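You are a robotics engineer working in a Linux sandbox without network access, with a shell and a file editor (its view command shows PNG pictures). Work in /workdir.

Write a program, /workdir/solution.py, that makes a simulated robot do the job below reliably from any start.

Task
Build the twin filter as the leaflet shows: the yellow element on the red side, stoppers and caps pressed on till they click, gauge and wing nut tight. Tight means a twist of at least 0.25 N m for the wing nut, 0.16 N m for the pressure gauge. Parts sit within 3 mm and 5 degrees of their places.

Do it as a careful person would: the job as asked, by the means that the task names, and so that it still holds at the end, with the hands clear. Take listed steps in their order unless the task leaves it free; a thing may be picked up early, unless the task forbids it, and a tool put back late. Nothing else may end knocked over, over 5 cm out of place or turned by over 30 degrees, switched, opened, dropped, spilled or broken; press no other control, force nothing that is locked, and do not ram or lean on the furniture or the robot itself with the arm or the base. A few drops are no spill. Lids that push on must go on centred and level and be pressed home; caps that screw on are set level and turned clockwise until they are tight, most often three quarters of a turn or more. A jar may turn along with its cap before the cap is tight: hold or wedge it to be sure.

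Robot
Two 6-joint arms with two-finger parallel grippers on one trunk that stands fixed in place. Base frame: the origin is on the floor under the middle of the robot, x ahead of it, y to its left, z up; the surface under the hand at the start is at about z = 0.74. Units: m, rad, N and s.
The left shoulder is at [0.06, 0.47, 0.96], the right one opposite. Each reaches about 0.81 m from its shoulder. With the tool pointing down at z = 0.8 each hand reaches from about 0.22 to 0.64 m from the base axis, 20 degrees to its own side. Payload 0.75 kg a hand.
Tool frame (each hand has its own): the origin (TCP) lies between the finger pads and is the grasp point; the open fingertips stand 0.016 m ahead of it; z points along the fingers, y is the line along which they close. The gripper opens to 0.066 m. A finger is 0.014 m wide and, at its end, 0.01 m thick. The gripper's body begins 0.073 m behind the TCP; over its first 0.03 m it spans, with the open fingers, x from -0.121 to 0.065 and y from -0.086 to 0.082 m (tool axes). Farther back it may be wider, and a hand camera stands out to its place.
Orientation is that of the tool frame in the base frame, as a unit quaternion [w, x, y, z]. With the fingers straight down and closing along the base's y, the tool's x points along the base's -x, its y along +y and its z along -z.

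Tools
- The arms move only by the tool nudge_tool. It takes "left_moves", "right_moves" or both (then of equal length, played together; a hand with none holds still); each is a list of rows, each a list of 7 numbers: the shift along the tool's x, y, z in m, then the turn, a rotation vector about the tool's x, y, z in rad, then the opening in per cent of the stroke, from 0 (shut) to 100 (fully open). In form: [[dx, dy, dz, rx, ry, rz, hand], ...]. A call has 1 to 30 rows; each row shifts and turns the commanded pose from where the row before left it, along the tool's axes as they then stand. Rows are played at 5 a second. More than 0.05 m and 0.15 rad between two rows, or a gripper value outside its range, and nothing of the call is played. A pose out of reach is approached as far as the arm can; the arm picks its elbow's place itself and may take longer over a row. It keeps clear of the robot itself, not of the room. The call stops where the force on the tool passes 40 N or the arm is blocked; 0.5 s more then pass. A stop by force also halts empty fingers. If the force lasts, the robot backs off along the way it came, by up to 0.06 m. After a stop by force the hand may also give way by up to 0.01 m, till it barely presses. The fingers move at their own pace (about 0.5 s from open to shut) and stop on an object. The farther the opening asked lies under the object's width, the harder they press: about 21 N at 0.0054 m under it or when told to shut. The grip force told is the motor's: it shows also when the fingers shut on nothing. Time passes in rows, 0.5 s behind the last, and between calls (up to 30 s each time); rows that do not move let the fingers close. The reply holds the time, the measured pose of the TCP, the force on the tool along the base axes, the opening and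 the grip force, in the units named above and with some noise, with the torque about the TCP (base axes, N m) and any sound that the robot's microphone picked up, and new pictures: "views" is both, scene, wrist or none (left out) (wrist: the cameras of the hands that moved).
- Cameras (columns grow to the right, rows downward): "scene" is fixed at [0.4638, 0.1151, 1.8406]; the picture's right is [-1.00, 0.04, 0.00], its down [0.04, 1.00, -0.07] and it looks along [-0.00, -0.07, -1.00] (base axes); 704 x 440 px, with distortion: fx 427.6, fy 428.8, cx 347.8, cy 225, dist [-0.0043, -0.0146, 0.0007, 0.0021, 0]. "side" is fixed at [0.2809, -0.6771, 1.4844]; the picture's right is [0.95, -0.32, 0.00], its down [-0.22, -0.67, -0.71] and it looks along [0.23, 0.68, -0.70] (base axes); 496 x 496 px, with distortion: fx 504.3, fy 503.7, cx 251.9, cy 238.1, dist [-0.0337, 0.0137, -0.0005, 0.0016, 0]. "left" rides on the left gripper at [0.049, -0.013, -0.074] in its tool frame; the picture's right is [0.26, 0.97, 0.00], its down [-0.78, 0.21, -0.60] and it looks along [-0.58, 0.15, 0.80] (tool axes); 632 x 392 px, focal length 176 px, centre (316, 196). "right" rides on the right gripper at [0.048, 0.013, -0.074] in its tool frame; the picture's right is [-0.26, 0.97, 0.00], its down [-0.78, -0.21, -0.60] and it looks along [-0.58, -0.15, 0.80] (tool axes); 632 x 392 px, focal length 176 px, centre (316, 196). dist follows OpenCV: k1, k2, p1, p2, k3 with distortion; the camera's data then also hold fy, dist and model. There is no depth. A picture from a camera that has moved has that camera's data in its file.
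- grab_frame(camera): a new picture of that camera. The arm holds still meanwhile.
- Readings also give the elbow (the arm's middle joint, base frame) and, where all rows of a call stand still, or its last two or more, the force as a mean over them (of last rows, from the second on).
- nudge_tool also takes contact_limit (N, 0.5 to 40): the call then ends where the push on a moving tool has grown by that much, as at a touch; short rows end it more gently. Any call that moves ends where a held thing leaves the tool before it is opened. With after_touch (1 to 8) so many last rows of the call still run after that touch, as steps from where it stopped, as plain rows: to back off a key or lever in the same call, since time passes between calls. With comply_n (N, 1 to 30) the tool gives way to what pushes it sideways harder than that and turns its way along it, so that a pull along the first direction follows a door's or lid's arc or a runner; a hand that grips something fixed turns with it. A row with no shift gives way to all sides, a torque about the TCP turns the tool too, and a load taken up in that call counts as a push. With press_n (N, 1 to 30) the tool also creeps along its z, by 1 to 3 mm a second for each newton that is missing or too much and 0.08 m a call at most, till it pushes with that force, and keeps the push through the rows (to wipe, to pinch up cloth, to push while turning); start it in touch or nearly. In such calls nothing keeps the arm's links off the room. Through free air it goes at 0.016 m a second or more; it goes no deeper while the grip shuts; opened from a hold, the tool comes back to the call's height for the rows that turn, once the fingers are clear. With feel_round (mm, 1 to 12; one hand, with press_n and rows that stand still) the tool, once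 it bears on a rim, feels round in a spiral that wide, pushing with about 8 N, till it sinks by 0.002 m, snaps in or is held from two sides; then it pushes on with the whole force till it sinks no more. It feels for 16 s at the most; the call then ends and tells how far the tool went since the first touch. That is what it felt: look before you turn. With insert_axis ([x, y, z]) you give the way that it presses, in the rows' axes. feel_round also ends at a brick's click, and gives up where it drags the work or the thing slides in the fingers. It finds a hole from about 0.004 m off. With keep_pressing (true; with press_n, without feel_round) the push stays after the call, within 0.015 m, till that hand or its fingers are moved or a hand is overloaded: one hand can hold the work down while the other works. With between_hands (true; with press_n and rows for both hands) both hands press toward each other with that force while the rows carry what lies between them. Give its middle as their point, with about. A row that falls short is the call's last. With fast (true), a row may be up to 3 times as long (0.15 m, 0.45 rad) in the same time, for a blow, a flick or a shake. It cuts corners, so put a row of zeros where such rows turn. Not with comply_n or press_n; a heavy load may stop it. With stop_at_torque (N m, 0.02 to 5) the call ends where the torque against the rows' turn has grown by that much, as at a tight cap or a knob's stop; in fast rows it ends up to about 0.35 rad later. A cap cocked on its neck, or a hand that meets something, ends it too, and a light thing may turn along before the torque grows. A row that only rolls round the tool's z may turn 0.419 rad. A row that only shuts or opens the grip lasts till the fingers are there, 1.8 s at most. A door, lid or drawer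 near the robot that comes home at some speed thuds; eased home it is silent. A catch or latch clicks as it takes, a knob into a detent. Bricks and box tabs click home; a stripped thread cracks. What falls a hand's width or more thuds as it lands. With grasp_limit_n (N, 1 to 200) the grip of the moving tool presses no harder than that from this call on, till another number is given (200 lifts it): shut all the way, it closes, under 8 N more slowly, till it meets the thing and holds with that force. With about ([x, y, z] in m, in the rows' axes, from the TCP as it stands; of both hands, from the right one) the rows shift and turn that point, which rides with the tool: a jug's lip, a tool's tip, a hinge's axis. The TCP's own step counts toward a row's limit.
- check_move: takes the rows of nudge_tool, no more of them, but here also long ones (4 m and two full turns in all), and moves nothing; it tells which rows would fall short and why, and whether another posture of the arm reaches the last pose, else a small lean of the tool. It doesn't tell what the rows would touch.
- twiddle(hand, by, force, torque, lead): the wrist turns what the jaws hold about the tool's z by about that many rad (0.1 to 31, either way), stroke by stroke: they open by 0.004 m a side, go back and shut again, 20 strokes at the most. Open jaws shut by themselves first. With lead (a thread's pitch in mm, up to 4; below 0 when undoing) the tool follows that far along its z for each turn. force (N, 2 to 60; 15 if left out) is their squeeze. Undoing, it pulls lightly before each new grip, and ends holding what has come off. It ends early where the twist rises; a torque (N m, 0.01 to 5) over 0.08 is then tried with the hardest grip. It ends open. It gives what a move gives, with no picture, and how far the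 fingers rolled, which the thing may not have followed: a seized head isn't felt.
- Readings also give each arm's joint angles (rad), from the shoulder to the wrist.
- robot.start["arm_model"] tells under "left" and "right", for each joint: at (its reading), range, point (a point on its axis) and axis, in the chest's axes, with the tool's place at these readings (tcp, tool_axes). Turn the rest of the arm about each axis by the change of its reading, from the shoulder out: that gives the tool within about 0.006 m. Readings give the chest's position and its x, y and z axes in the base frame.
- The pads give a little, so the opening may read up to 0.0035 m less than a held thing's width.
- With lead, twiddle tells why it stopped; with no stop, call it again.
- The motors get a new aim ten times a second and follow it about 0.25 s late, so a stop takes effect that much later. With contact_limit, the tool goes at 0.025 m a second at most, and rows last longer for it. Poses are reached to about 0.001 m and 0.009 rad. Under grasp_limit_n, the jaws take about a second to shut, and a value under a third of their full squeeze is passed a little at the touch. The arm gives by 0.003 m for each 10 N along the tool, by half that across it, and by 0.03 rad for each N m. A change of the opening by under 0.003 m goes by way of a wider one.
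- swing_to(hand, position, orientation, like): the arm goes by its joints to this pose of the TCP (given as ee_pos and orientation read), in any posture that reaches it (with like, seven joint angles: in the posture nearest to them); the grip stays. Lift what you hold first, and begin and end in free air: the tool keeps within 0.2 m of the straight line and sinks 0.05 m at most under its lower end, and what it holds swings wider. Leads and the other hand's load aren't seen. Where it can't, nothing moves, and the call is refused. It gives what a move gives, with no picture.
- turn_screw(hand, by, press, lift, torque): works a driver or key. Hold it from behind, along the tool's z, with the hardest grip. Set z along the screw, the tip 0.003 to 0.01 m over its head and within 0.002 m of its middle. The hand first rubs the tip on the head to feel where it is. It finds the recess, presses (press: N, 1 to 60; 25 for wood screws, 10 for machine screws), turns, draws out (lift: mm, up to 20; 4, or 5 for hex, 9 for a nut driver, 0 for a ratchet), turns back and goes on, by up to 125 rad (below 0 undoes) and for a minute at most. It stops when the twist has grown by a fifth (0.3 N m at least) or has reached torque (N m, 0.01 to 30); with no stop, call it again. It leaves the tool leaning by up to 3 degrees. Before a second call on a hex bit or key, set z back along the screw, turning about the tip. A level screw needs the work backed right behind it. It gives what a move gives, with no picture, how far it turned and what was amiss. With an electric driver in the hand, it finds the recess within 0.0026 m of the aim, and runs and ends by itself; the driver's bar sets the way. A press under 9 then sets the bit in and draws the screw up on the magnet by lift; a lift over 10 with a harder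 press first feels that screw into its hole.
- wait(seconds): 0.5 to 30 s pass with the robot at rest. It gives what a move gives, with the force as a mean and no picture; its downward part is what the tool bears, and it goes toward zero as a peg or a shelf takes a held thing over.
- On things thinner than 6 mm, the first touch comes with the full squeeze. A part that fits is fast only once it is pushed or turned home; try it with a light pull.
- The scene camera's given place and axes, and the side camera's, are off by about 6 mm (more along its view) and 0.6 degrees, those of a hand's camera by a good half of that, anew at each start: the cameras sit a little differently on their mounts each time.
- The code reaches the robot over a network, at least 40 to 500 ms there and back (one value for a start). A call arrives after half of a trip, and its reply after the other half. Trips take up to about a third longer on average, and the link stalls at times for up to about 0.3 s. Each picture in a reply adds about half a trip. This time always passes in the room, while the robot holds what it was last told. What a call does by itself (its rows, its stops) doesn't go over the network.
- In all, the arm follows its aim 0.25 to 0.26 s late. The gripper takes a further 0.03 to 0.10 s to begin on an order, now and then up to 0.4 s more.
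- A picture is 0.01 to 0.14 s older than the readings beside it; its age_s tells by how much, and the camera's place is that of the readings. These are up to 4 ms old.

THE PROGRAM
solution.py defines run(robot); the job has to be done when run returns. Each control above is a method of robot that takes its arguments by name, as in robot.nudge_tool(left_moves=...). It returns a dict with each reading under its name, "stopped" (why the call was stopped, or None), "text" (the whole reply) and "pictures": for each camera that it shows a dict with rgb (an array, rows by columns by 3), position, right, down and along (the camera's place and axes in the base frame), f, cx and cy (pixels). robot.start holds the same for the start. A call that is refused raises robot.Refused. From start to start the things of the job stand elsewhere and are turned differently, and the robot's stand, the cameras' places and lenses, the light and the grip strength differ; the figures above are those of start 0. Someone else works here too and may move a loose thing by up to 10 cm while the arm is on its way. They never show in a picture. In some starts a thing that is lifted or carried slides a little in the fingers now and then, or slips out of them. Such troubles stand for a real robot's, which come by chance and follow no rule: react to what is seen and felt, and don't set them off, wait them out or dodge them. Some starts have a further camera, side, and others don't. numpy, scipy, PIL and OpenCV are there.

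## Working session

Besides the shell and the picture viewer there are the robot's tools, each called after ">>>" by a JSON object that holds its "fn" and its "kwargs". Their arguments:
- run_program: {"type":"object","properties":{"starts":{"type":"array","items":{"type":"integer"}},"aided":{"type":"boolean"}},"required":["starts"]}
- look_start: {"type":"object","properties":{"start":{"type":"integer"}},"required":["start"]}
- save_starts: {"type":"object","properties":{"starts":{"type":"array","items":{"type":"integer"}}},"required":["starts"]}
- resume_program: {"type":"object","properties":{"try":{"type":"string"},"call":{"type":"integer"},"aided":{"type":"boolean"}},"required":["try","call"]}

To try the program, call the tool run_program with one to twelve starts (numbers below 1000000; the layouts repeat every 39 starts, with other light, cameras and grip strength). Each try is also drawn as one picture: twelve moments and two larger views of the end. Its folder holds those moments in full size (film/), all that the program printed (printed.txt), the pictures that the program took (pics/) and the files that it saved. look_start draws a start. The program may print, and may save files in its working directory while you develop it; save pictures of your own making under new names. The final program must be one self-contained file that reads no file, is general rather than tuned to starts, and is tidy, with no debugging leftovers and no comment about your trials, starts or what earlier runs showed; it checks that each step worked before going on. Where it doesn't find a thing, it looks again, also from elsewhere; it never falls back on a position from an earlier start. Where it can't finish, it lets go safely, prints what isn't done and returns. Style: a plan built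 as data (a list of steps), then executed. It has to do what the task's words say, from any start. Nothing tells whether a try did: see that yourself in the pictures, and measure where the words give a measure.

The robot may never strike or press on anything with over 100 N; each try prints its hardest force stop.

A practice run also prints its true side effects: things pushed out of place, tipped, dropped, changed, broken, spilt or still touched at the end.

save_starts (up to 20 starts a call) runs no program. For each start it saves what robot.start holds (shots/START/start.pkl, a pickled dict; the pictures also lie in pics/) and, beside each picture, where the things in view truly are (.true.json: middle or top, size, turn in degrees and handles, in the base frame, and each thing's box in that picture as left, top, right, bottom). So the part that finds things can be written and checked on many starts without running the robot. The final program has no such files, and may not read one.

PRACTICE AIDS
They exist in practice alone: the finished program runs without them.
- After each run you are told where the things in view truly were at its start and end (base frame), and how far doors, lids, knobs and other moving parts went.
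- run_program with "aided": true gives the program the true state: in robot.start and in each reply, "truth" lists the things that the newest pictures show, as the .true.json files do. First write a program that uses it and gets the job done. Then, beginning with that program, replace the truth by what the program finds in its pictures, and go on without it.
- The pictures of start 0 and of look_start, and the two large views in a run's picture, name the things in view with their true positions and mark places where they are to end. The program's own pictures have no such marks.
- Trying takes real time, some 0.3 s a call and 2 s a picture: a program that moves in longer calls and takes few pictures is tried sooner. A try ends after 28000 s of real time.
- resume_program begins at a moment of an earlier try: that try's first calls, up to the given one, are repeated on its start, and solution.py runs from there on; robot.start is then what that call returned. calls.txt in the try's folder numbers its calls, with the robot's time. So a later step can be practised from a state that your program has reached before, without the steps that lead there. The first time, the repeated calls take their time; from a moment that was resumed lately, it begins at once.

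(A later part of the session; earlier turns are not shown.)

```bash
cd /workdir; cat src/d_fitting.py src/e_parts.py
```

```text
from c_arm import *  #dev


# ---------------------------------------------------------------- pictures and edge fitting

def to_tones(rgb):
    """Brightness and two colour differences, scaled so that like steps count alike."""
    red, green, blue = np.moveaxis(np.sqrt(np.asarray(rgb, np.float32) + 12) * 16, -1, 0)
    return np.stack([(red + green + blue) / 3, (red - green) * 0.8, (red + green - 2 * blue) * 0.4], -1)


class Picture:
    """One camera picture, made a plain pinhole view, with its edge maps.

    screens are the bodies (shape and pose) that may hide what is looked for.
    """

    BINS = 8

    def __init__(self, data):
        self.rgb = np.ascontiguousarray(data["rgb"])
        self.focal = np.array([data["f"], data.get("fy", data["f"])], float)
        self.centre = np.array([data["cx"], data["cy"]], float) - 0.5
        if "dist" in data:
            matrix = np.array([[self.focal[0], 0, self.centre[0]], [0, self.focal[1], self.centre[1]], [0, 0, 1]])
            self.rgb = cv2.undistort(self.rgb, matrix, np.array(data["dist"], float))
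        axes = np.array([data["right"], data["down"], data["along"]], float).T
        self.pose = frame(data["position"], Rotation.from_matrix(axes).as_matrix())
        self.height, self.width = self.rgb.shape[:2]
        self.tones = cv2.GaussianBlur(to_tones(self.rgb), (0, 0), 0.6)
        self.maps, self.screens = {}, []

    def among(self, bodies, shape, pose):
        """The same picture, screened also by those of the bodies that may hide some of this one."""
        view, eye = copy(self), self.pose[:3, 3]
        way, view.screens = apply(pose, shape.middle) - eye, list(self.screens)
        for other, other_pose in bodies:
            towards = apply(other_pose, other.middle) - eye
            sines = np.clip([shape.reach / norm(way), other.reach / norm(towards)], 0, 1)
            itself = other is shape and norm(way - towards) < 0.6 * shape.reach
            if not itself and math.acos(min(1.0, unit(way) @ unit(towards))) < np.arcsin(sines).sum():
                view.screens.append((other, other_pose))
        return view

    def pixels(self, local):
        """Pixels of points given in the camera's own frame."""
        return local[..., :2] / local[..., 2:].clip(5 * MM) * self.focal + self.centre

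    def project(self, points):
        return self.pixels(apply(inverse(self.pose), points))

    def rays(self, pixels):
        flat = (np.asarray(pixels, float) - self.centre) / self.focal
        return np.concatenate([flat, np.ones(flat.shape[:-1] + (1,))], -1) @ self.pose[:3, :3].T

    def on_level(self, pixels, z):
        rays = self.rays(pixels)
        return self.pose[:3, 3] + rays * (z - self.pose[2, 3]) / rays[..., 2:].clip(None, -1e-3)

    def in_sight(self, points):
        """Which of the points lie in the picture and behind no screen."""
        local = apply(inverse(self.pose), points)
        pixels = self.pixels(local)
        seen = (local[:, 2] > 0.015) & ((pixels > 3) & (pixels < (self.width - 4, self.height - 4))).all(1)
        for shape, pose in self.screens:
            if seen.any():
                back = inverse(pose)
                seen[seen] = ~shape.hides(apply(back, points[seen]), apply(back, self.pose[:3, 3]), 1.0 * MM)
        return seen

    def sample(self, maps, pixels, layers):
        """The maps' values at the pixels, each from its own layer."""
        column = (pixels[..., 0] + 0.5).astype(int).clip(0, self.width - 1)
        row = (pixels[..., 1] + 0.5).astype(int).clip(0, self.height - 1)
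        return maps[layers, row, column].astype(np.float32)

    def direction(self, normals):
        return np.round(np.arctan2(normals[:, 1], normals[:, 0]) / math.pi * self.BINS).astype(int) % self.BINS

    def edges(self):
        """For each pixel, how clear an edge it is and the angle of that edge's normal."""
        if "edges" not in self.maps:
            gx, gy = (cv2.Sobel(self.tones, cv2.CV_32F, *order, scale=1 / 8) for order in ((1, 0), (0, 1)))
            xx, yy, xy = (gx * gx).sum(2), (gy * gy).sum(2), (gx * gy).sum(2)
            power = np.hypot(xx - yy, 2 * xy)
            self.maps["edges"] = power / (power + 0.7 * cv2.blur(power, (7, 7)) + 9), np.arctan2(2 * xy, xx - yy) / 2
        return self.maps["edges"]

    def edge_map(self, slack):
        """For each edge direction, how well an edge within slack pixels agrees with it."""
        if slack not in self.maps:
            strength, angle = self.edges()
            kernel, layers = cv2.getStructuringElement(cv2.MORPH_ELLIPSE, (2 * slack + 1,) * 2), []
            for index in range(self.BINS):
                agreement = np.cos(2 * (angle - index * math.pi / self.BINS)).clip(0)
                wide = cv2.GaussianBlur(cv2.dilate(strength * agreement * agreement ** 2, kernel), (0, 0), 0.6 * slack)
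                layers.append(wide - 0.5 * cv2.blur(wide, (25, 25)))
            self.maps[slack] = np.array(layers, np.float16)
        return self.maps[slack]

    def edge_peaks(self, pixels, normals, span):
        """Offsets and weights of the edges that cross each normal within span pixels."""
        steps = np.arange(-span - 1, span + 1.01, 0.5)
        line = pixels[:, None] + steps[:, None] * normals[:, None]
        across = normals[:, None, ::-1] * (1, -1)
        profile = sum(cv2.remap(self.tones, (line + side * across).astype(np.float32), None, cv2.INTER_LINEAR,
                                borderMode=cv2.BORDER_REPLICATE) for side in (-1, 0, 1)) / 3
        slope = np.linalg.norm(profile[:, 2:] - profile[:, :-2], axis=2)
        before, here, after = slope[:, :-2], slope[:, 1:-1], slope[:, 2:]
        bend = (2 * here - before - after).clip(1e-6)
        offsets = steps[2:-2] + 0.25 * ((after - before) / bend).clip(-1, 1)
        weights = here ** 2 / (here ** 2 + 25 + 0.1 * slope.max(1, keepdims=True) ** 2)
        weights = weights * ((here > before) & (here >= after))
        best = np.argsort(-weights, axis=1)[:, :4]
        return np.take_along_axis(offsets, best, 1), np.take_along_axis(weights, best, 1)


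@dataclass
class Fit:
    """A fitted pose, its covariance, the share of edge points found and how many were in view."""
    pose: np.ndarray
    cov: np.ndarray
    score: float
    count: int
    surprise: float = 0.0

    def merit(self):
        return (self.score - 0.3) * math.sqrt(self.count) - 0.03 * self.surprise


def visible_edges(picture, shape, pose):
    """The shape's edge points (turned, about its origin) in sight, with their pixels and normals."""
    eye = apply(inverse(pose), picture.pose[:3, 3])
    points, tangents = shape.edges(eye)
    keep = np.flatnonzero(~shape.hides(points, eye))
    keep = keep[picture.in_sight(apply(pose, points[keep]))]
    pixels, ahead = picture.project(apply(pose, points[keep] + np.array([0, MM])[:, None, None] * tangents[keep]))
    normals = (ahead - pixels)[:, ::-1] * (1, -1) / np.linalg.norm(ahead - pixels, axis=1, keepdims=True).clip(1e-9)
    return points[keep] @ pose[:3, :3].T, pixels, normals


def pixel_rates(picture, pose, arms):
    """How the pixels of points at arms from the pose's origin move with a twist: (n, 2, 6)."""
    axes = picture.pose[:3, :3]
    local = (arms + pose[:3, 3] - picture.pose[:3, 3]) @ axes
    depth = local[:, 2, None, None]
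    shift = (axes.T[:2] - (local[:, :2, None] / depth) * axes.T[2]) / depth * picture.focal[:, None]
    return np.concatenate([shift, np.cross(arms[:, None], shift)], 2)


def refine(pictures, shape, pose, prior, cov, blurs=(2.5, 1.5, 0.9, 0.6)):
    """Pulls the shape's edges onto the pictures' edges, held by a prior pose with covariance."""
    stiffness = np.linalg.inv(cov)
    firmness, score, count = stiffness, 0.0, 0
    for blur in blurs:
        rows, offsets, weights = [], [], []
        for picture in pictures:
            arms, pixels, normals = visible_edges(picture, shape, pose)
            if len(arms):
                rows.append(np.einsum("ni,nij->nj", normals, pixel_rates(picture, pose, arms)))
                peaks = picture.edge_peaks(pixels, normals, math.ceil(2 * blur + 1))
                offsets.append(peaks[0])
                weights.append(peaks[1])
        if sum(map(len, rows)) < 8:
            return Fit(pose, cov, 0.0, 0)
        rows, offsets, weights = np.vstack(rows), np.vstack(offsets), np.vstack(weights)
        count, twist, pull = len(rows), np.zeros(6), offset(pose, prior)
        trust = min(1.0, math.sqrt(60 / count)) / max(blur, 0.8) ** 2
        for _ in range(4):
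            match = weights * np.exp(-0.5 * ((offsets - (rows @ twist)[:, None]) / blur) ** 2)
            share = match / (match.sum(1, keepdims=True) + 0.2)
            firmness = stiffness + trust * (rows.T * share.sum(1)) @ rows
            twist = np.linalg.solve(firmness, trust * rows.T @ (share * offsets).sum(1) + stiffness @ pull)
        score = float((weights * np.exp(-0.5 * (offsets - (rows @ twist)[:, None]) ** 2 / 0.8)).max(1).mean())
        pose = nudged(pose, twist)
    error = offset(prior, pose)
    return Fit(pose, np.linalg.inv(firmness), score, count, float(error @ stiffness @ error))


def edge_probes(pictures, shape, pose, most):
    """Up to most of the shape's edge points in sight, by picture: (picture, points, edge directions)."""
    seen = [(picture, *visible_edges(picture, shape, pose)) for picture in pictures]
    share, probes = min(1.0, most / max(1, sum(len(entry[1]) for entry in seen))), []
    for picture, arms, _, normals in seen:
        chosen = np.linspace(0, len(arms) - 1, round(share * len(arms))).astype(int)
        if len(chosen):
            probes.append((picture, arms[chosen], picture.direction(normals[chosen])))
    return probes


def rate_twists(probes, pose, twists, slack):
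    """How well the probes meet edges after each twist of the pose, and their pixels then."""
    turnings = Rotation.from_rotvec(twists[:, 3:]).as_matrix().transpose(0, 2, 1)
    values, pixels = [], []
    for picture, arms, bins in probes:
        axes, origins = picture.pose[:3, :3], pose[:3, 3] + twists[:, :3] - picture.pose[:3, 3]
        pixels.append(picture.pixels(arms @ (turnings @ axes) + (origins @ axes)[:, None]))
        values.append(picture.sample(picture.edge_map(slack), pixels[-1], bins))
    return np.hstack(values).mean(1), np.hstack(pixels)


def likely_poses(pictures, shape, prior, cov, keep, tries):
    """Tries many poses around the prior against the edge maps; gives the best that differ."""
    probes = edge_probes(pictures, shape, prior, 160)
    if sum(len(arms) for _, arms, _ in probes) < 8:
        return [prior]
    rng, root = np.random.default_rng(0), np.linalg.cholesky(cov)

    def rate(draws, slack):
        scores, pixels = rate_twists(probes, prior, draws @ root.T, slack)
        return scores - 0.003 * (draws ** 2).sum(1), pixels

    rates = np.vstack([pixel_rates(picture, prior, arms) for picture, arms, _ in probes]) @ root
    gains, ways = np.linalg.eigh(np.einsum("nij,nik->jk", rates, rates) / len(rates))
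    draws = np.vstack([np.zeros(6), rng.normal(size=(tries, 6))])
    for slack, jitter in ((3, 2.5), (3, 1.5), (1, 0.8)):
        best = draws[np.argsort(-rate(draws, slack)[0])[:min(40, tries // 20)]]
        steps = np.minimum(0.5, jitter / np.sqrt(gains.clip(1e-9))) / 1.5
        draws = np.vstack([best, np.repeat(best, 12, 0) + (rng.normal(size=(len(best) * 12, 6)) * steps) @ ways.T])
    scores, pixels = rate(draws, 1)
    found = []
    for index in np.argsort(-scores)[:200]:
        if all(np.abs(pixels[index] - pixels[other]).mean() > 1.5 for other in found):
            found.append(index)
            if len(found) == keep:
                break
    return [nudged(prior, root @ draws[index]) for index in found]


def locate(pictures, shape, prior, cov, keep=3, tries=1500):
    """The best fit of the shape near the prior pose."""
    starts = likely_poses(pictures, shape, prior, cov, keep, tries)
    return max((refine(pictures, shape, start, prior, cov) for start in starts), key=Fit.merit)


def track(pictures, shape, pose, close, wide):
    """The fit close to the pose, or one from the wider prior where that is clearly better."""
    near, far = locate(pictures, shape, pose, close, 2, 500), locate(pictures, shape, pose, wide)
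    return (far, True) if far.score > near.score + 0.08 else (near, False)


def scan(picture, shape, area, yaws=(-math.pi, math.pi), keep=6):
    """Finds a large upright thing on the table anywhere in the area (x0, x1, y0, y1)."""
    spots = np.mgrid[area[0]:area[1]:0.012, area[2]:area[3]:0.012, TABLE:TABLE + 1].reshape(3, -1).T
    edges, axes, best = picture.edge_map(3), picture.pose[:3, :3], []
    local = ((spots - picture.pose[:3, 3]) @ axes).astype(np.float32)
    for yaw in np.arange(*yaws, 0.012 / shape.reach):
        arms, _, normals = visible_edges(picture, shape, frame(spots.mean(0), rot_z(yaw)))
        chosen = np.linspace(0, len(arms) - 1, min(len(arms), 90)).astype(int)
        pixels = picture.pixels(local[:, None] + (arms[chosen] @ axes).astype(np.float32))
        scores = picture.sample(edges, pixels, picture.direction(normals[chosen])).mean(1)
        best += [(scores[index], frame(spots[index], rot_z(yaw))) for index in np.argsort(-scores)[:2]]
    poses = []
    for _, pose in sorted(best, key=lambda entry: -entry[0]):
        apart = [offset(pose, other) for other in poses]
        if len(poses) < keep and all(norm(twist[:3]) + shape.reach * norm(twist[3:]) > 0.03 for twist in apart):
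            poses.append(pose)
    fits = [locate([picture], shape, pose, spread((8, 8, 10), (0.6, 0.6, 3)), keep=2, tries=500) for pose in poses]
    return max(fits, key=Fit.merit)
from d_fitting import *  #dev


# ---------------------------------------------------------------- the things of the job

def base_shape():
    rounds = [(0, 17.8, 3.6, 0, 29.8, 184.4), (0, -36, 11.6, 5.6, 29.8, 41.3)]
    marks = [[(x, -55.7, z) for x, z in ((-44.8, 11.9), (44.8, 11.9), (44.8, 24.2), (-44.8, 24.2), (-44.8, 11.9))]]
    rim = [(0, 70), (69.4, 70), (69.4, 61.2), (76.8, 61.2), (76.8, 70), (111.7, 70), (122, 59.7), (122, 45.7),
           (113.2, 45.7), (113.2, 38.3), (122, 38.3), (122, 0)]
    for side in (-1, 1):
        rounds += [(58 * side, 17.8, *sizes) for sizes in ((20.7, 0, 29.8, 43.7), (18, 0, 46, 46), (7, 0, 46, 65.7))]
        rounds += [(82 * side, -36, *sizes) for sizes in ((15.7, 0, 29.8, 32.2), (7.05, 0, 32.2, 43.9), (5.5, 4, 46.3, 46.3))]
        marks += [[(x * side, y * half, 8) for x, y in rim] for half in (-1, 1)]
    plate = [(x, y, z) for x, y in box(-122, 122, -70, 70, 10.3) for z in (0, 7.6)]
    return Shape(rounds, [(box(-104.5, 104.5, -55.7, 51.8), 9.8, 29.8)], marks, [plate])


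def board_shapes():
    """The two wooden boards that are fixed to the table beside the base."""
    posts = [(x, y, radius, bore, 8.8, 20.8) for x in (-45, 45) for y, radius, bore in ((30, 18.9, 0), (-45, 12.9, 8))]
    rests = [(box(x - 19, x + 19, y - 1.9, y + 1.9), 8.8, 14.8) for x in (-45, 45) for y in (10.5, 49.5)]
    pegs = [(-45, -35, 11.9, 5.1, 8.8, 20), (45, -35, 3, 0, 8.8, 15.2)]
    rails = [(box(x - 4.7, x + 4.7, 15, 64.6), 8.8, 18) for x in (-45, 45)]
    return (Shape(posts, [(box(-84.7, 84.7, -69.7, 69.7), 0.5, 8.8)] + rests),
            Shape(pegs, [(box(-94.9, 94.9, -69.7, 69.7), 0.5, 8.8)] + rails))


def leaflet_shape():
    sheet = [(-208, 0, 4), (208, 0, 4), (208, 149, 261), (-208, 149, 261)]
    return Shape(marks=[sheet + sheet[:1]], lumps=[sheet + [(x, y, 0) for x in (-208, 208) for y in (0, 160)]], pitch=6)


@lru_cache(None)
def finger_shape(half_mm):
    """Both fingers, as they hide things from the hand's camera."""
    blade = [(8, 0, 16), (-1, 0, 16), (8, 2, 16), (-1, 2, 16), (19, 5, -37), (19, 23, -37), (-23, 6, -50),
             (-23, 25, -50), (19, 7, -58), (19, 25, -58), (-21, 7, -58), (-21, 25, -58)]
    knuckle = [(x, y, z) for x, z in ((19, -36), (27, -41), (30, -49), (27, -56), (19, -58)) for y in (5.5, 25)]
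    root = [(x, y, z) for x in (-20, 20) for y in (7, 25) for z in (-58, -73)]
    lumps = [[(x, side * (half_mm + y), z) for x, y, z in lump] for lump in (blade, knuckle, root) for side in (-1, 1)]
    rail = [(x, y, z) for x in (-25, 22) for y in (-100, 100) for z in (-69, -90)]
    return Shape(marks=[[(8, half_mm, 16), (-1, half_mm, 16)]], lumps=lumps + [rail])


def circle(radius, z, x=0.0):
    angles = np.linspace(0, 2 * math.pi, max(12, int(1.5 * radius)) + 1)
    return [(x + radius * math.cos(angle), radius * math.sin(angle), z) for angle in angles]


def turned(*pieces, bands=(), pitch=2.0):
    """A round part from its pieces (radius, bore, bottom, top) and the bands (radius, z) round it."""
    return Shape([(0, 0, *piece) for piece in pieces], marks=[circle(*band) for band in bands], pitch=pitch)


def nut_shape():
    wing = [(8, 2.9), (13.1, 4.4), (23.6, 14.2), (23.8, 23.8), (19.2, 27), (11.1, 21.9), (7.6, 13)]
    marks = [[(side * x, y, z) for x, z in wing] for side in (-1, 1) for y in (-2.45, 2.45)]
    marks += [[(side * x, y, z) for y in (-2.45, 2.45)] for side in (-1, 1) for x, z in wing[2:6]]
    lumps = [[(side * x, y, z) for x, z in wing for y in (-2.45, 2.45)] for side in (-1, 1)]
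    return Shape([(0, 0, 8.7, 4.4, 0.7, 12.9)], marks=marks, lumps=lumps, pitch=1.5)


def yoke_shape():
    holes = [circle(radius, z, x) for x, radius in ((-58.1, 5.85), (0, 4.75), (58.1, 5.85)) for z in (0.4, 11.6)]
    return Shape(slabs=[(box(-75, 75, -12.9, 12.9), 0.4, 11.6)], marks=holes, pitch=2.0)


@dataclass(frozen=True)
class Grip:
    """A way to hold a part: its width there and how low the fingertips reach on it, in mm.

    With cant, the hand comes tipped sideways and the part rights itself between the pads.
    """
    width: float
    tips: float
    along: float = 0.0
    azimuth: float = 0.0
    cant: float = 0.0
    cost: float = 0.0


@dataclass(frozen=True, eq=False)
class Kind:
    """A sort of part. Its origin lies under its middle as it stands; sizes are in mm.

    rests are the tilts about its x, in degrees, at which it can lie on a level surface.
    """
    name: str
    paints: str
    shape: Shape
    height: float
    grips: tuple
    rests: tuple
    count: int = 1
    round: bool = True
    reversible: bool = False


BASE, BOARDS, LEAFLET = base_shape(), board_shapes(), leaflet_shape()
BOARD_TOP, BLOCK_TOP = 9 * MM, 30 * MM
CAP_SHAPE = turned((11.87, 0, 0.7, 17.2), bands=((7.4, 0.7),), pitch=1.5)
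ELEMENT_SHAPE = turned((16.7, 7.6, 0.5, 74.9), bands=((16.7, 5.5), (16.7, 70.4)))
ELEMENT_GRIPS = (Grip(34, 53), Grip(34, 35, cost=0.6))
GAUGE_SHAPE = turned((4.75, 0, 0.8, 8.9), (7.7, 0, 8.9, 17.6), (20, 0, 17.6, 33.7), (17.84, 0, 35, 35))
STOPPER_SHAPE = turned((7.1, 0, 1, 10.5), (15.96, 0, 10.5, 13.5), (7.64, 0, 13.5, 26.5), pitch=1.5)
TUBE_SHAPE = turned((24.8, 22.2, 1.2, 114.9), bands=((25.45, 23.3), (25.45, 81.8)), pitch=2.5)
LID_SHAPE = turned((21.35, 0, 2.5, 8.6), (26.25, 0, 8.6, 20.2), (4.7, 0, 20.2, 28.7))
YOKE_GRIPS = tuple(Grip(26, 5 if cant else 2, along, cant=cant * DEG, cost=(along / 22) ** 2 + 0.3 * abs(cant))
                   for along in (0, -18, 18, -46, 46) for cant in (0, -10, 10))
NUT_GRIPS = (Grip(48, 14, azimuth=math.pi / 2), Grip(18, 5, cost=0.3))

GAUGE = Kind("pressure gauge", "black grey", GAUGE_SHAPE, 35, (Grip(40, 20),), (0, 48, 90, 180))
RED_CAP = Kind("red port cap", "red", CAP_SHAPE, 18, (Grip(24, 4.5),), (0, 90, 180))
BLUE_CAP = Kind("blue port cap", "blue", CAP_SHAPE, 18, (Grip(24, 4.5),), (0, 90, 180))
RING = Kind("seal ring", "black", turned((26.75, 21.8, 0.8, 4.6)), 5, (Grip(54, 0.6),), (0, 17), count=2,
            reversible=True)
YELLOW_ELEMENT = Kind("yellow filter element", "yellow", ELEMENT_SHAPE, 75, ELEMENT_GRIPS, (0, 90, 180))
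WHITE_ELEMENT = Kind("white filter element", "grey", ELEMENT_SHAPE, 75, ELEMENT_GRIPS, (0, 90, 180))
STOPPER = Kind("green stopper", "green", STOPPER_SHAPE, 27, (Grip(16, 15.5), Grip(32, 6, cost=2)), (0, 46, 123, 180),
               count=2)
TUBE = Kind("polished tube", "black grey", TUBE_SHAPE, 115, (Grip(50, 92), Grip(50, 60, cost=0.6)), (0, 90), count=2)
LID = Kind("tube lid", "grey", LID_SHAPE, 30, (Grip(53, 8.5),), (0, 90, 157), count=2)
YOKE = Kind("blue yoke", "blue", yoke_shape(), 12, YOKE_GRIPS, (0, 90), round=False, reversible=True)
NUT = Kind("wing nut", "yellow", nut_shape(), 27, NUT_GRIPS, (0, 90, 180), round=False)
EDGEWISE_YOKE = Kind("blue yoke", "blue", Shape(slabs=[(box(-75, 75, -5.6, 5.6), 0.4, 25.6)], pitch=2.0), 26,
                     tuple(Grip(53, 17, along, cost=abs(along) / 40) for along in (0, -25, 25)), (0,), round=False)
KINDS = (YOKE, RED_CAP, BLUE_CAP, YELLOW_ELEMENT, WHITE_ELEMENT, LID, GAUGE, STOPPER, TUBE, RING, NUT)


@dataclass(frozen=True)
class Step:
    """One step of the leaflet: a part, where its origin goes on the base and how it is put on.

    mouths are the heights over that place at which the part may catch on its way down, and rest the
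    height at which it stops by itself, all in mm. onto is the kind of part that it sits on, where
    that is not the base; twist is the least twist of a screwed part.
    """
    name: str
    kind: Kind
    place: tuple
    way: str
    mouths: tuple
    rest: float = 0.0
    onto: Kind = None
    twist: float = 0.0

    @property
    def seat(self):
        return frame(np.array(self.place) * MM)


@dataclass(eq=False)
class Part:
    """One part as it is known. Once it is on the base it has its step and its pose on the base."""
    kind: Kind
    pose: np.ndarray
    cov: np.ndarray
    step: Step = None
    on_base: np.ndarray = None
    done: bool = False
    doubted: bool = False

    @property
    def middle(self):
        return apply(self.pose, self.kind.shape.middle)

    @property
    def top(self):
        return apply(self.pose, self.kind.shape.points)[:, 2].max()


SEATS = (("red", -58), ("blue", 58))
PLAN = [
    Step("screw in the pressure gauge", GAUGE, (0, -36, 34.3), "screw", (7,), 3.3, twist=0.16),
    Step("press the red cap on the red port", RED_CAP, (-82, -36, 32.5), "press", (14,), 1.5),
    Step("press the blue cap on the blue port", BLUE_CAP, (82, -36, 32.5), "press", (14,), 1.5),
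    *[Step(f"lay a seal ring on the {side} side", RING, (x, 17.8, 29.8), "lay", (39, 16), 2) for side, x in SEATS],
    Step("set the yellow element on the red side", YELLOW_ELEMENT, (-58, 17.8, 46), "lay", (22.5,)),
    Step("set the white element on the blue side", WHITE_ELEMENT, (58, 17.8, 46), "lay", (22.5,)),
    Step("press a stopper into the yellow element", STOPPER, (-58, 17.8, 111), "press", (10,), 1, YELLOW_ELEMENT),
    Step("press a stopper into the white element", STOPPER, (58, 17.8, 111), "press", (10,), 1, WHITE_ELEMENT),
    *[Step(f"set a tube on the {side} side", TUBE, (x, 17.8, 34.8), "lay", (103, 11)) for side, x in SEATS],
    *[Step(f"put a lid on the {side} side", LID, (x, 17.8, 141.8), "lay", (8,), onto=TUBE) for side, x in SEATS],
    Step("lay the yoke over the rod and the lids", YOKE, (0, 17.8, 161.8), "lay", (22.6, 8.7)),
    Step("screw on the wing nut", NUT, (0, 17.8, 173.8), "screw", (10.6,), 7.5, twist=0.25),
]
```

```bash
cd /workdir; cat src/ee_finding.py src/f_space.py src/g_calibration.py
```

```text
from e_parts import *  #dev


# ---------------------------------------------------------------- finding loose parts

MAT = (125, 150, 128)
PALETTE = {
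    "black": [(35, 37, 32), (58, 61, 55), (76, 80, 72), (82, 70, 52)],
    "grey": [(100, 99, 92), (122, 120, 112), (150, 148, 142), (185, 183, 182), (215, 212, 212), (248, 244, 244)],
    "green": [(35, 86, 46), (58, 116, 70), (81, 145, 94), (100, 165, 111), (116, 185, 128)],
    "red": [(98, 34, 27), (162, 65, 55), (232, 100, 92)],
    "blue": [(25, 40, 85), (45, 70, 135), (55, 70, 166), (100, 142, 225)],
    "yellow": [(75, 58, 17), (112, 85, 25), (160, 125, 42), (205, 175, 85), (246, 224, 115)],
    "wood": [(115, 88, 55), (168, 133, 90), (205, 165, 115), (235, 198, 143)],
    "mat": [(70, 86, 72), (100, 121, 102), MAT, (152, 176, 152)],
}
VOXEL, LAYERS, HALO = 4 * MM, 30, 9 * MM
SPOTS = np.moveaxis(np.mgrid[0.16:0.82:VOXEL, -0.72:0.72:VOXEL, TABLE:TABLE + 1], 0, -1)[:, :, 0]


def gap_to(bodies, points):
    """How far the points are from the nearest of the bodies."""
    flat = np.reshape(points, (-1, 3))
    gaps = [shape.distance(apply(inverse(pose), flat)) for shape, pose in bodies]
    return np.min(gaps + [np.ones(len(flat))], 0).reshape(np.shape(points)[:-1])


def floor_under(bodies, spots):
    """The height of what a part would stand on at each spot of the table: the table, a board or the base."""
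    return TABLE + np.max([top * (gap_to(bodies, spots + UP * (top - 3 * MM)) < 0) for top in (BOARD_TOP, BLOCK_TOP)], 0)


def resting(kind, slant, yaw):
    """The part's pose as it lies tilted by slant on the plane z = 0, its middle over the origin."""
    axes = rot_z(yaw) @ turns(0, slant)
    sink = (kind.shape.points @ axes[2]).min() - 0.7 * MM if slant else 0.0
    return frame((*-(axes @ kind.shape.middle)[:2], -sink), axes)


@lru_cache(None)
def rest_poses(kind):
    """All the ways in which a part may lie, each with its outline from above (x, y, z in voxels and
    direction) and the voxels of a halo round it."""
    shape, entries = kind.shape, []
    step = min(30 * DEG, max(10 * DEG, 0.01 / shape.reach))
    for slant in kind.rests:
        turn = (step if kind.round else math.pi) if slant % 180 == 0 or kind is YOKE else 2 * math.pi
        for yaw in np.arange(0, turn, step):
            pose = resting(kind, slant * DEG, yaw)
            eye = apply(inverse(pose), (1e-3, 0, 0.15 + shape.reach))
            points, tangents = shape.edges(eye)
            seen = np.flatnonzero(~shape.hides(points, eye) & (np.abs(tangents @ pose[2, :3]) < 0.8))
            seen = seen[np.linspace(0, len(seen) - 1, 29).astype(int)]
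            outline, along = apply(pose, points[seen]), tangents[seen] @ pose[:3, :3].T
            bins = np.round(np.arctan2(along[:, 0], -along[:, 1]) / math.pi * 8).astype(int) % 8
            halo = outline + 1.3 * HALO * turns(2, np.arange(len(outline)) * 2.4)[:, :, 0]
            halo = halo[~shape.hides(apply(inverse(pose), halo * (1, 1, 0)), apply(inverse(pose), UP * 3), HALO / 2)]
            entries.append((pose, np.c_[np.round(outline / VOXEL).astype(int), bins], np.round(halo / VOXEL).astype(int)))
    return entries


def pixel_clues(picture, covers):
    """For each pixel: its likeness to each paint, its edge as if that lay level (cosine and sine of
    twice the angle) and a 1; all weighted by how well it shows the table, which the covers hide."""
    coarse = np.moveaxis(np.mgrid[1.5:picture.width:4, 1.5:picture.height:4], 0, -1).swapaxes(0, 1)
    ground, eye = picture.on_level(coarse.reshape(-1, 2), TABLE), picture.pose[:3, 3]
    distance = np.linalg.norm(ground - eye, axis=1)
    weight = (picture.focal[0] * 2.5 * MM / distance).clip(0, 1) ** 2 * ((eye[2] - TABLE) / distance) ** 2
    for shape, pose in picture.screens + covers:
        weight[shape.hides(apply(inverse(pose), ground), apply(inverse(pose), eye), 3 * MM)] = 0
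    on_mat = (weight > 0) & (np.abs(ground[:, :2] - (0.45, 0)) < (0.22, 0.6)).all(1)
    colours = picture.rgb[coarse[..., 1].astype(int), coarse[..., 0].astype(int)].reshape(-1, 3)[on_mat].astype(float)
    greener = colours[:, 1] / (colours[:, 0] + 20)
    balance = (MAT / np.median(colours[greener >= np.median(greener)], 0)).astype(np.float32)
    scale = np.array([0.06, 0.25, 0.25], np.float32)
    tones = (to_tones(cv2.GaussianBlur(picture.rgb, (0, 0), 0.5) * balance) * scale).reshape(-1, 3).T
    fits = np.array([(shades @ tones - (shades ** 2).sum(1)[:, None] / 2).max(0)
                     for shades in (to_tones(shades) * scale for shades in PALETTE.values())])
    shares = np.exp(fits - fits.max(0))
    clues = [cv2.dilate(share, np.ones((3, 3))) for share in (shares / shares.sum(0)).reshape(-1, *picture.rgb.shape[:2])]
    strength, angle = picture.edges()
    rows, columns = np.indices(angle.shape, np.float32)
    cos, sin = np.cos(angle), np.sin(angle)
    planes = np.dstack([cos, sin, ((picture.centre[0] - columns) * cos + (picture.centre[1] - rows) * sin) / picture.focal[0]])
    level = 2 * np.arctan2(planes @ picture.pose[1, :3], planes @ picture.pose[0, :3])
    clues += [3 * cv2.GaussianBlur(strength * wave(level), (0, 0), 1.0) for wave in (np.cos, np.sin)]
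    weight = cv2.resize(weight.reshape(coarse.shape[:2]), angle.shape[::-1])
    return [(clue * weight).astype(np.float32) for clue in clues + [1]]


def clue_volumes(pictures, covers, floor):
    """What the pictures agree on in the voxels over the floor: a volume for each paint and two for edges."""
    steps = np.round((floor - TABLE) / VOXEL).astype(int)
    totals = np.zeros((len(PALETTE) + 3, LAYERS + steps.max(), *floor.shape), np.float32)
    for picture in pictures:
        lens = np.vstack([np.c_[np.diag(picture.focal), picture.centre], UP]) @ picture.pose[:3, :3].T
        for clue, volume in zip(pixel_clues(picture, covers), totals):
            for index, layer in enumerate(volume):
                corner = SPOTS[0, 0] + UP * index * VOXEL - picture.pose[:3, 3]
                layer += cv2.warpPerspective(clue, lens @ np.c_[(0, VOXEL, 0), (VOXEL, 0, 0), corner], floor.shape[::-1],
                                             flags=cv2.INTER_NEAREST | cv2.WARP_INVERSE_MAP)
    layers = steps + np.arange(LAYERS)[:, None, None]
    return {name: np.take_along_axis(volume / (totals[-1] + 0.15), layers, 0)
            for name, volume in zip([*PALETTE, "cos", "sin"], totals)}


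def table_top(volumes):
    """Which spots lie on the table: those within the outline of the mat."""
    _, labels, stats, _ = cv2.connectedComponentsWithStats((volumes["mat"][0] > 0.6).astype(np.uint8))
    patches = 1 + np.flatnonzero(stats[1:, cv2.CC_STAT_AREA] > 400)
    hull = cv2.convexHull(np.argwhere(np.isin(labels, patches))[:, ::-1].astype(np.int32))
    return cv2.fillConvexPoly(np.zeros(labels.shape, np.uint8), hull, 1)


def rest_scores(kind, volumes):
    """For each rest pose and each spot, how well the part's edges and paint fit there."""
    rim, (rows, columns) = math.ceil((kind.shape.reach + 2 * HALO) / VOXEL), SPOTS.shape[:2]
    paint = sum(volumes[name] for name in kind.paints.split()).clip(0, 1)
    paint, cos, sin = (np.pad(volume, ((0, 0), (rim, rim), (rim, rim))) for volume in (paint, volumes["cos"], volumes["sin"]))

    def window(volume, x, y, z):
        return volume[min(max(z, 0), LAYERS - 1), rim + x:, rim + y:][:rows, :columns]

    scores = []
    for _, outline, halo in rest_poses(kind):
        edges = sum(window(cos, x, y, z) * math.cos(way * math.pi / 4) + window(sin, x, y, z) * math.sin(way * math.pi / 4)
                    for x, y, z, way in outline) / len(outline)
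        colour = (sum(window(paint, *voxel[:3]) for voxel in outline) / len(outline)
                  - 0.5 * sum(window(paint, *voxel) for voxel in halo) / len(halo))
        scores.append(edges.clip(0) * colour.clip(0))
    return np.sqrt(scores)


def rest_doubt(kind, pose, uneven):
    """How far a part may be from a rest pose; on uneven ground it may lean."""
    yaw = 0.1 if kind.round and math.sin(tilt(pose)) < 0.1 else 8
    return spread((3, 3, 5), (10, 10, yaw)) if uneven else spread((3, 3, 1), (1.5, 1.5, yaw))


def fit_resting(kind, views, poses, uneven):
    """The best fit of a part that lies in about one of these poses."""
    shifts, starts = np.c_[np.mgrid[-6:7:2, -6:7:2].reshape(2, -1).T * MM, np.zeros((49, 4))], []
    for pose in poses:
        probes = edge_probes(views, kind.shape, pose, 200)
        if probes:
            scores = rate_twists(probes, pose, shifts, 1)[0]
            starts.append((scores.max(), nudged(pose, shifts[scores.argmax()])))
    starts = [pose for _, pose in sorted(starts, key=lambda start: -start[0])[:3]]
    fits = [refine(views, kind.shape, pose, pose, rest_doubt(kind, pose, False)) for pose in starts]
    if uneven and fits:
        pose = max(fits, key=Fit.merit).pose
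        fits.append(locate(views, kind.shape, shifted(pose, UP * 2 * MM), rest_doubt(kind, pose, True), 2))
    return max(fits, key=lambda fit: fit.merit() * (1 + 0.25 * fit.pose[2, 2]), default=None)


def upended(shape, pose):
    """The pose of a body turned end for end in the same place."""
    return pose @ frame(2 * shape.middle * UP, turns(0, math.pi))


def foot_down(views, pose):
    """An element's pose, turned end for end if that puts its black foot where the pictures show it."""
    vote = 0.0
    for view in views:
        for sign, radius, z in ((-1, 12, 0.4), (-1, 16.8, 3), (1, 12, 75), (1, 16.8, 72.6)):
            points = np.array(circle(radius, z)) * MM
            points = apply(pose, points[~ELEMENT_SHAPE.hides(points, apply(inverse(pose), view.pose[:3, 3]))])
            column, row = np.round(view.project(points[view.in_sight(points)])).astype(int).T
            vote += sign * (view.tones[row, column, 0] - 165).sum()
    return pose if vote >= 0 else upended(ELEMENT_SHAPE, pose)


def as_part(kind, views, fit):
    """The part that a fit shows. A yoke on its edge is a kind of its own till it is pushed over."""
    part = Part(kind, fit.pose, fit.cov + spread(1, 0.3))
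    if kind.shape is ELEMENT_SHAPE:
        part.pose = foot_down(views, fit.pose)
    if kind is YOKE and abs(fit.pose[2, 2]) < 0.55:
        axes = fit.pose[:3, :3] @ turns(0, -math.copysign(math.pi / 2, fit.pose[2, 1]))
        part.kind, part.pose = EDGEWISE_YOKE, frame(part.middle - axes @ EDGEWISE_YOKE.shape.middle, axes)
    return part


def overlap(one, other):
    """Whether two parts would have to lie in each other."""
    cores = [0.85 * apply(part.pose, part.kind.shape.points) + 0.15 * part.middle for part in (one, other)]
    return any((gap_to([(part.kind.shape, part.pose)], core) < 0).mean() > 0.08 for part, core in zip((other, one), cores))


def find_parts(pictures, kinds, fixed, covers, allowed):
    """Likely parts of these kinds as (merit, part), the likeliest first, and the spots of the table top.

    fixed are the bodies that parts may lie on; where the covers are in view, nothing is looked for.
    """
    floor, found = floor_under(fixed, SPOTS), []
    volumes = clue_volumes(pictures, covers, floor)
    table = table_top(volumes)
    for kind in kinds:
        scores = rest_scores(kind, volumes)
        best = scores.max(0) * allowed * cv2.dilate(table, np.ones((3, 3)))
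        least = max(0.25, 0.6 * best.max())
        for _ in range(kind.count + 2):
            if best.max() < least:
                break
            spot = SPOTS[np.unravel_index(best.argmax(), best.shape)]
            away = np.linalg.norm(SPOTS - spot, axis=2)
            best[away < max(0.025, 0.8 * kind.shape.reach)] = 0
            near = scores[:, away < 0.014]
            places = np.c_[SPOTS[away < 0.014, :2], floor[away < 0.014]][near.argmax(1)]
            ways = [way for way in np.argsort(-near.max(1))[:8] if near[way].max() > 0.65 * near.max()]
            poses = [shifted(rest_poses(kind)[way][0], places[way]) for way in ways]
            views = [picture.among(fixed + covers, kind.shape, poses[0]) for picture in pictures]
            fit = fit_resting(kind, views, poses, gap_to(fixed, spot + UP * 4 * MM) < kind.shape.reach)
            if fit:
                found.append((fit.score + near.max() / 2, as_part(kind, views, fit)))
    return sorted(found, key=lambda entry: -entry[0]), table > 0
from ee_finding import *  #dev


# ---------------------------------------------------------------- free space

PLATFORM = Shape(slabs=[(box(-400, 185, -610, 610), 770, 834)], pitch=200)
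FINGER_BALLS = ((13.8, 2.0, 2.2, 1.5, 6.5), (9, 3.1, 2.8, 0, 7.2), (4, 4.4, 3.5, -1, 7.6), (-2, 5.9, 4.4, -2, 8),
                (-9, 7.5, 5.5, -3.5, 8.5), (-18, 9.7, 7.2, -5.5, 9), (-29, 12.4, 9, -8, 10), (-41, 15, 11, -11, 17),
                (-52, 15.5, 12, -12, 19), (-64, 16, 13, -11, 11))
FINGER_COUNT = 6 * len(FINGER_BALLS)
JOINT_SWEEP = np.array([0.6, 0.6, 0.5, 0.25, 0.3, 0.2])


@lru_cache(None)
def hand_balls(side, opening_mm):
    """The hand as balls (x, y, z, radius) in the tool frame, those of the fingers first."""
    balls = [(x, sign * (opening_mm / 2 + y), z, radius) for z, y, radius, x0, x1 in FINGER_BALLS
             for x in np.linspace(x0, x1, 3) for sign in (-1, 1)]
    balls += [(x, y, -90, 21) for x in (-7, 7) for y in range(-72, 73, 24)]
    balls += [(x, y, -88, 21) for x in (-16, 16) for y in (-14, 14)]
    lens = -13 if side == "left" else 13
    balls += [(53, lens, -82, 21), (35, lens, -92, 18), (-50, 0, -117, 24), (-93, 0, -125, 40)]
    balls += [(-3, 0, -122, 37), (0, 0, -160, 37), (0, 0, -200, 40)]
    return np.array(balls, float) * MM


def to_segment(points, start, end):
    """Distances of points (n, m, 3) from segments (n, 3)."""
    way, apart = (end - start)[:, None], points - start[:, None]
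    share = ((apart * way).sum(2) / (way * way).sum(2)).clip(0, 1)
    return np.linalg.norm(apart - share[..., None] * way, axis=2)


class Space:
    """What the arm has to keep clear of: the table, the robot itself and the given bodies.

    other holds the links of the other arm.
    """

    FAR = 0.04

    def __init__(self, arm, other, bodies):
        self.arm, self.other = arm, other
        self.bodies = [(shape, inverse(pose), apply(pose, shape.middle)) for shape, pose in bodies]
        self.bodies.append((PLATFORM, np.eye(4), PLATFORM.middle))

    def clearance(self, joints, opening, load=None):
        """The least gap for each joint vector; load is what the hand holds, as balls in the tool frame."""
        balls = hand_balls(self.arm.side, round(opening / MM))
        balls = balls if load is None else np.vstack([load, balls])
        elbow, wrist, tool, _ = self.arm.linkage.links(joints)
        shoulder = np.broadcast_to(self.arm.linkage.shoulder, elbow.shape)
        hand = balls[:, :3] @ tool[:, :3, :3].transpose(0, 2, 1) + tool[:, None, :3, 3]
        outer, sizes = hand[:, :-3], balls[:-3, 3]
        limbs = ((elbow, wrist, 0.022), (shoulder, elbow, 0.04), (shoulder - UP * 0.12, shoulder, 0.075))
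        gaps = 3 * np.min([(to_segment(outer, start, end) - sizes - radius).min(1) for start, end, radius in limbs], 0)
        forearm = wrist[:, None] + np.linspace(0.15, 1, 6)[:, None] * (elbow - wrist)[:, None]
        points, radii = np.concatenate([hand, forearm], 1), np.r_[balls[:, 3], [0.042] * 6]
        for start, end, radius in ((self.other[0], self.other[1], 0.06), (self.other[1], self.other[2][:, :3, 3], 0.14)):
            gaps = np.minimum(gaps, (to_segment(points[:, -13:], start, end) - radii[-13:] - radius).min(1))
        each = (points[..., 2] - TABLE - radii).clip(None, self.FAR).ravel()
        flat, radii = points.reshape(-1, 3), np.tile(radii, len(points))
        squares = (flat * flat).sum(1)
        for shape, back, middle in self.bodies:
            near = np.flatnonzero(squares - 2 * flat @ middle + middle @ middle < (shape.reach + radii + each) ** 2)
            if len(near):
                each[near] = np.minimum(each[near], shape.distance(apply(back, flat[near])) - radii[near])
        return np.minimum(gaps, each.reshape(len(points), -1).min(1))

    @staticmethod
    def between(start, end, pitch):
        """Joint waypoints after start up to end, about pitch apart at the hand."""
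        count = math.ceil(max(norm((end - start) * JOINT_SWEEP) / pitch, 1e-6))
        return start + (end - start) * np.arange(1, count + 1)[:, None] / count

    def passable(self, path, ends, opening, load, margin):
        """Whether the path keeps the margin; near its ends it may come as close as these do."""
        tools = self.arm.linkage.forward(np.vstack([ends, path]))[:, :3, 3]
        away = np.linalg.norm(tools[2:, None] - tools[:2], axis=2)
        needed = (self.clearance(ends, opening, load) - 1.5 * MM + away * margin / 0.12).min(1).clip(None, margin)
        return all((self.clearance(path[part], opening, load) >= needed[part]).all()
                   for part in (slice(None, None, 4), slice(None)))

    def route(self, goal, opening, load=None):
        """Joint waypoints from where the arm stands to the goal, round whatever is in the way."""
        start, rng = self.arm.joints, np.random.default_rng(0)
        ends = np.array([start, goal])
        line = self.arm.line(self.arm.linkage.forward(goal))
        smooth = np.abs(np.diff(np.vstack([start, line, goal]), axis=0)).max() < 0.25
        if smooth and self.arm.room(line).min() > -0.03 and self.passable(line, ends, opening, load, 0.022):
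            return line[::-3][::-1]
        stops = []
        for pose in self.arm.linkage.forward(ends):
            ways = [UP * 0.04, UP * 0.1, UP * 0.18, -0.05 * pose[:3, 2], UP * 0.05 - 0.1 * pose[:3, 2]]
            ways += list(UP * 0.1 + rng.normal(size=(6, 3)) * 0.05)
            stops += [self.arm.solve(shifted(pose, way)) for way in ways]
        for share in np.tile((0.0, 0.5, 1.0), 8):
            stops.append(start + share * (goal - start) - (0, rng.uniform(0, 0.9), 0, 0, 0, 0)
                         + rng.normal(size=6) * (0.1, 0.05, 0.3, 0.2, 0.3, 0.3))
        stops = np.array(stops)
        stops = stops[self.arm.room(stops) > 0]
        gaps = self.clearance(stops, opening, load)
        for margin in (0.022, 0.012, 0.005):
            path = self.search(np.vstack([ends, stops[gaps > margin / 2]]), opening, load, margin)
            if path is not None:
                return path
        raise Trouble(f"the {self.arm.side} arm finds no free way")

    def search(self, stops, opening, load, margin):
        """The shortest chain of stops from the first to the second that keeps the margin."""
        costs, checked = np.linalg.norm((stops[:, None] - stops) * JOINT_SWEEP, axis=2) + 0.05, set()
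        for _ in range(80):
            total, towards_goal = dijkstra(costs, indices=1, return_predecessors=True)
            if not np.isfinite(total[0]):
                break
            order = [0]
            while order[-1] != 1:
                order.append(towards_goal[order[-1]])
            legs = list(zip(order, order[1:]))
            for a, b in [leg for leg in legs if leg not in checked]:
                if not self.passable(self.between(stops[a], stops[b], 0.012), stops[:2], opening, load, margin):
                    costs[a, b] = costs[b, a] = np.inf
                    break
                checked.add((a, b))
            else:
                return np.vstack([self.between(stops[a], stops[b], 0.04) for a, b in legs])
        return None
from f_space import *  #dev


# ---------------------------------------------------------------- calibration

class Calibration:
    """Finds how each arm and its camera truly sit, from pictures of the base in many postures.

    The unknowns are, for each arm, six joint offsets, the twist of the camera's mount and that of
    the arm's root; then the base's x, y and yaw.
    """

    def __init__(self, arms, base):
        self.arms, self.first = list(arms), base
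        self.mounts = [arm.mount for arm in self.arms]
        each = np.r_[[2 * DEG] * 6, np.sqrt(np.r_[np.diag(spread(3.3, 0.3)), np.diag(spread((4, 4, 0.6), 0.35))])]
        self.firmness = np.diag(np.r_[each, each, 15 * MM, 15 * MM, 1.5 * DEG] ** -2.0)
        self.values, self.cov, self.views = np.zeros(39), np.linalg.inv(self.firmness), []

    @property
    def base(self):
        x, y, yaw = self.values[36:]
        return nudged(self.first, np.array([x, y, 0, 0, 0, yaw]))

    def rates(self, arm, joints):
        """How the seen base moves from the true one with the unknowns, and the scatter of a view."""
        tool, base = arm.linkage.forward(joints), self.base[:3, 3]
        from_tool, rows, at = lever(base - tool[:3, 3]), np.zeros((6, 39)), 18 * self.arms.index(arm)
        rows[:, at:at + 18] = np.hstack([from_tool @ arm.linkage.jacobian(joints),
                                         lever(base - apply(tool, arm.mount[:3, 3])) @ np.kron(np.eye(2), tool[:3, :3]),
                                         lever(base - arm.linkage.shoulder)])
        rows[[0, 1, 5], [36, 37, 38]] = -1
        return rows, from_tool @ spread(0.45, 0.1) @ from_tool.T

    def doubt(self, arm):
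        """The covariance of the base's pose as this arm's camera should see it now."""
        rows, scatter = self.rates(arm, arm.joints)
        return rows @ self.cov @ rows.T + scatter

    def gain(self, arm, joints):
        """How much a view from these joints would teach."""
        rows, scatter = self.rates(arm, joints)
        distance = norm(apply(arm.linkage.forward(joints), arm.mount[:3, 3]) - self.base[:3, 3])
        scatter = scatter + spread(2 * distance, 0.4 * distance)
        return np.linalg.slogdet(scatter + rows @ self.cov @ rows.T)[1] - np.linalg.slogdet(scatter)[1]

    def add(self, arm, fit):
        self.views.append((arm, arm.read, inverse(arm.pose @ arm.mount) @ fit.pose, fit.cov / 2))
        for turn in range(5):
            firmness, pull = self.firmness.copy(), -self.firmness @ self.values
            for seer, read, seen, cov in self.views:
                rows, scatter = self.rates(seer, read + seer.offsets)
                miss = offset(seer.linkage.forward(read + seer.offsets) @ seer.mount @ seen, self.base)
                weight = np.linalg.inv(cov + scatter)
                weight = weight / max(1.0, miss @ weight @ miss / 15) if turn > 1 else weight
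                firmness += rows.T @ weight @ rows
                pull += rows.T @ weight @ miss
            self.cov = np.linalg.inv(firmness)
            self.values += self.cov @ pull
            for each, mount, (offsets, camera, root) in zip(self.arms, self.mounts, self.values[:36].reshape(2, 3, 6)):
                each.offsets, each.mount = offsets.copy(), nudged(mount, camera)
                each.linkage = Linkage(nudged(each.nominal.root, root))
```

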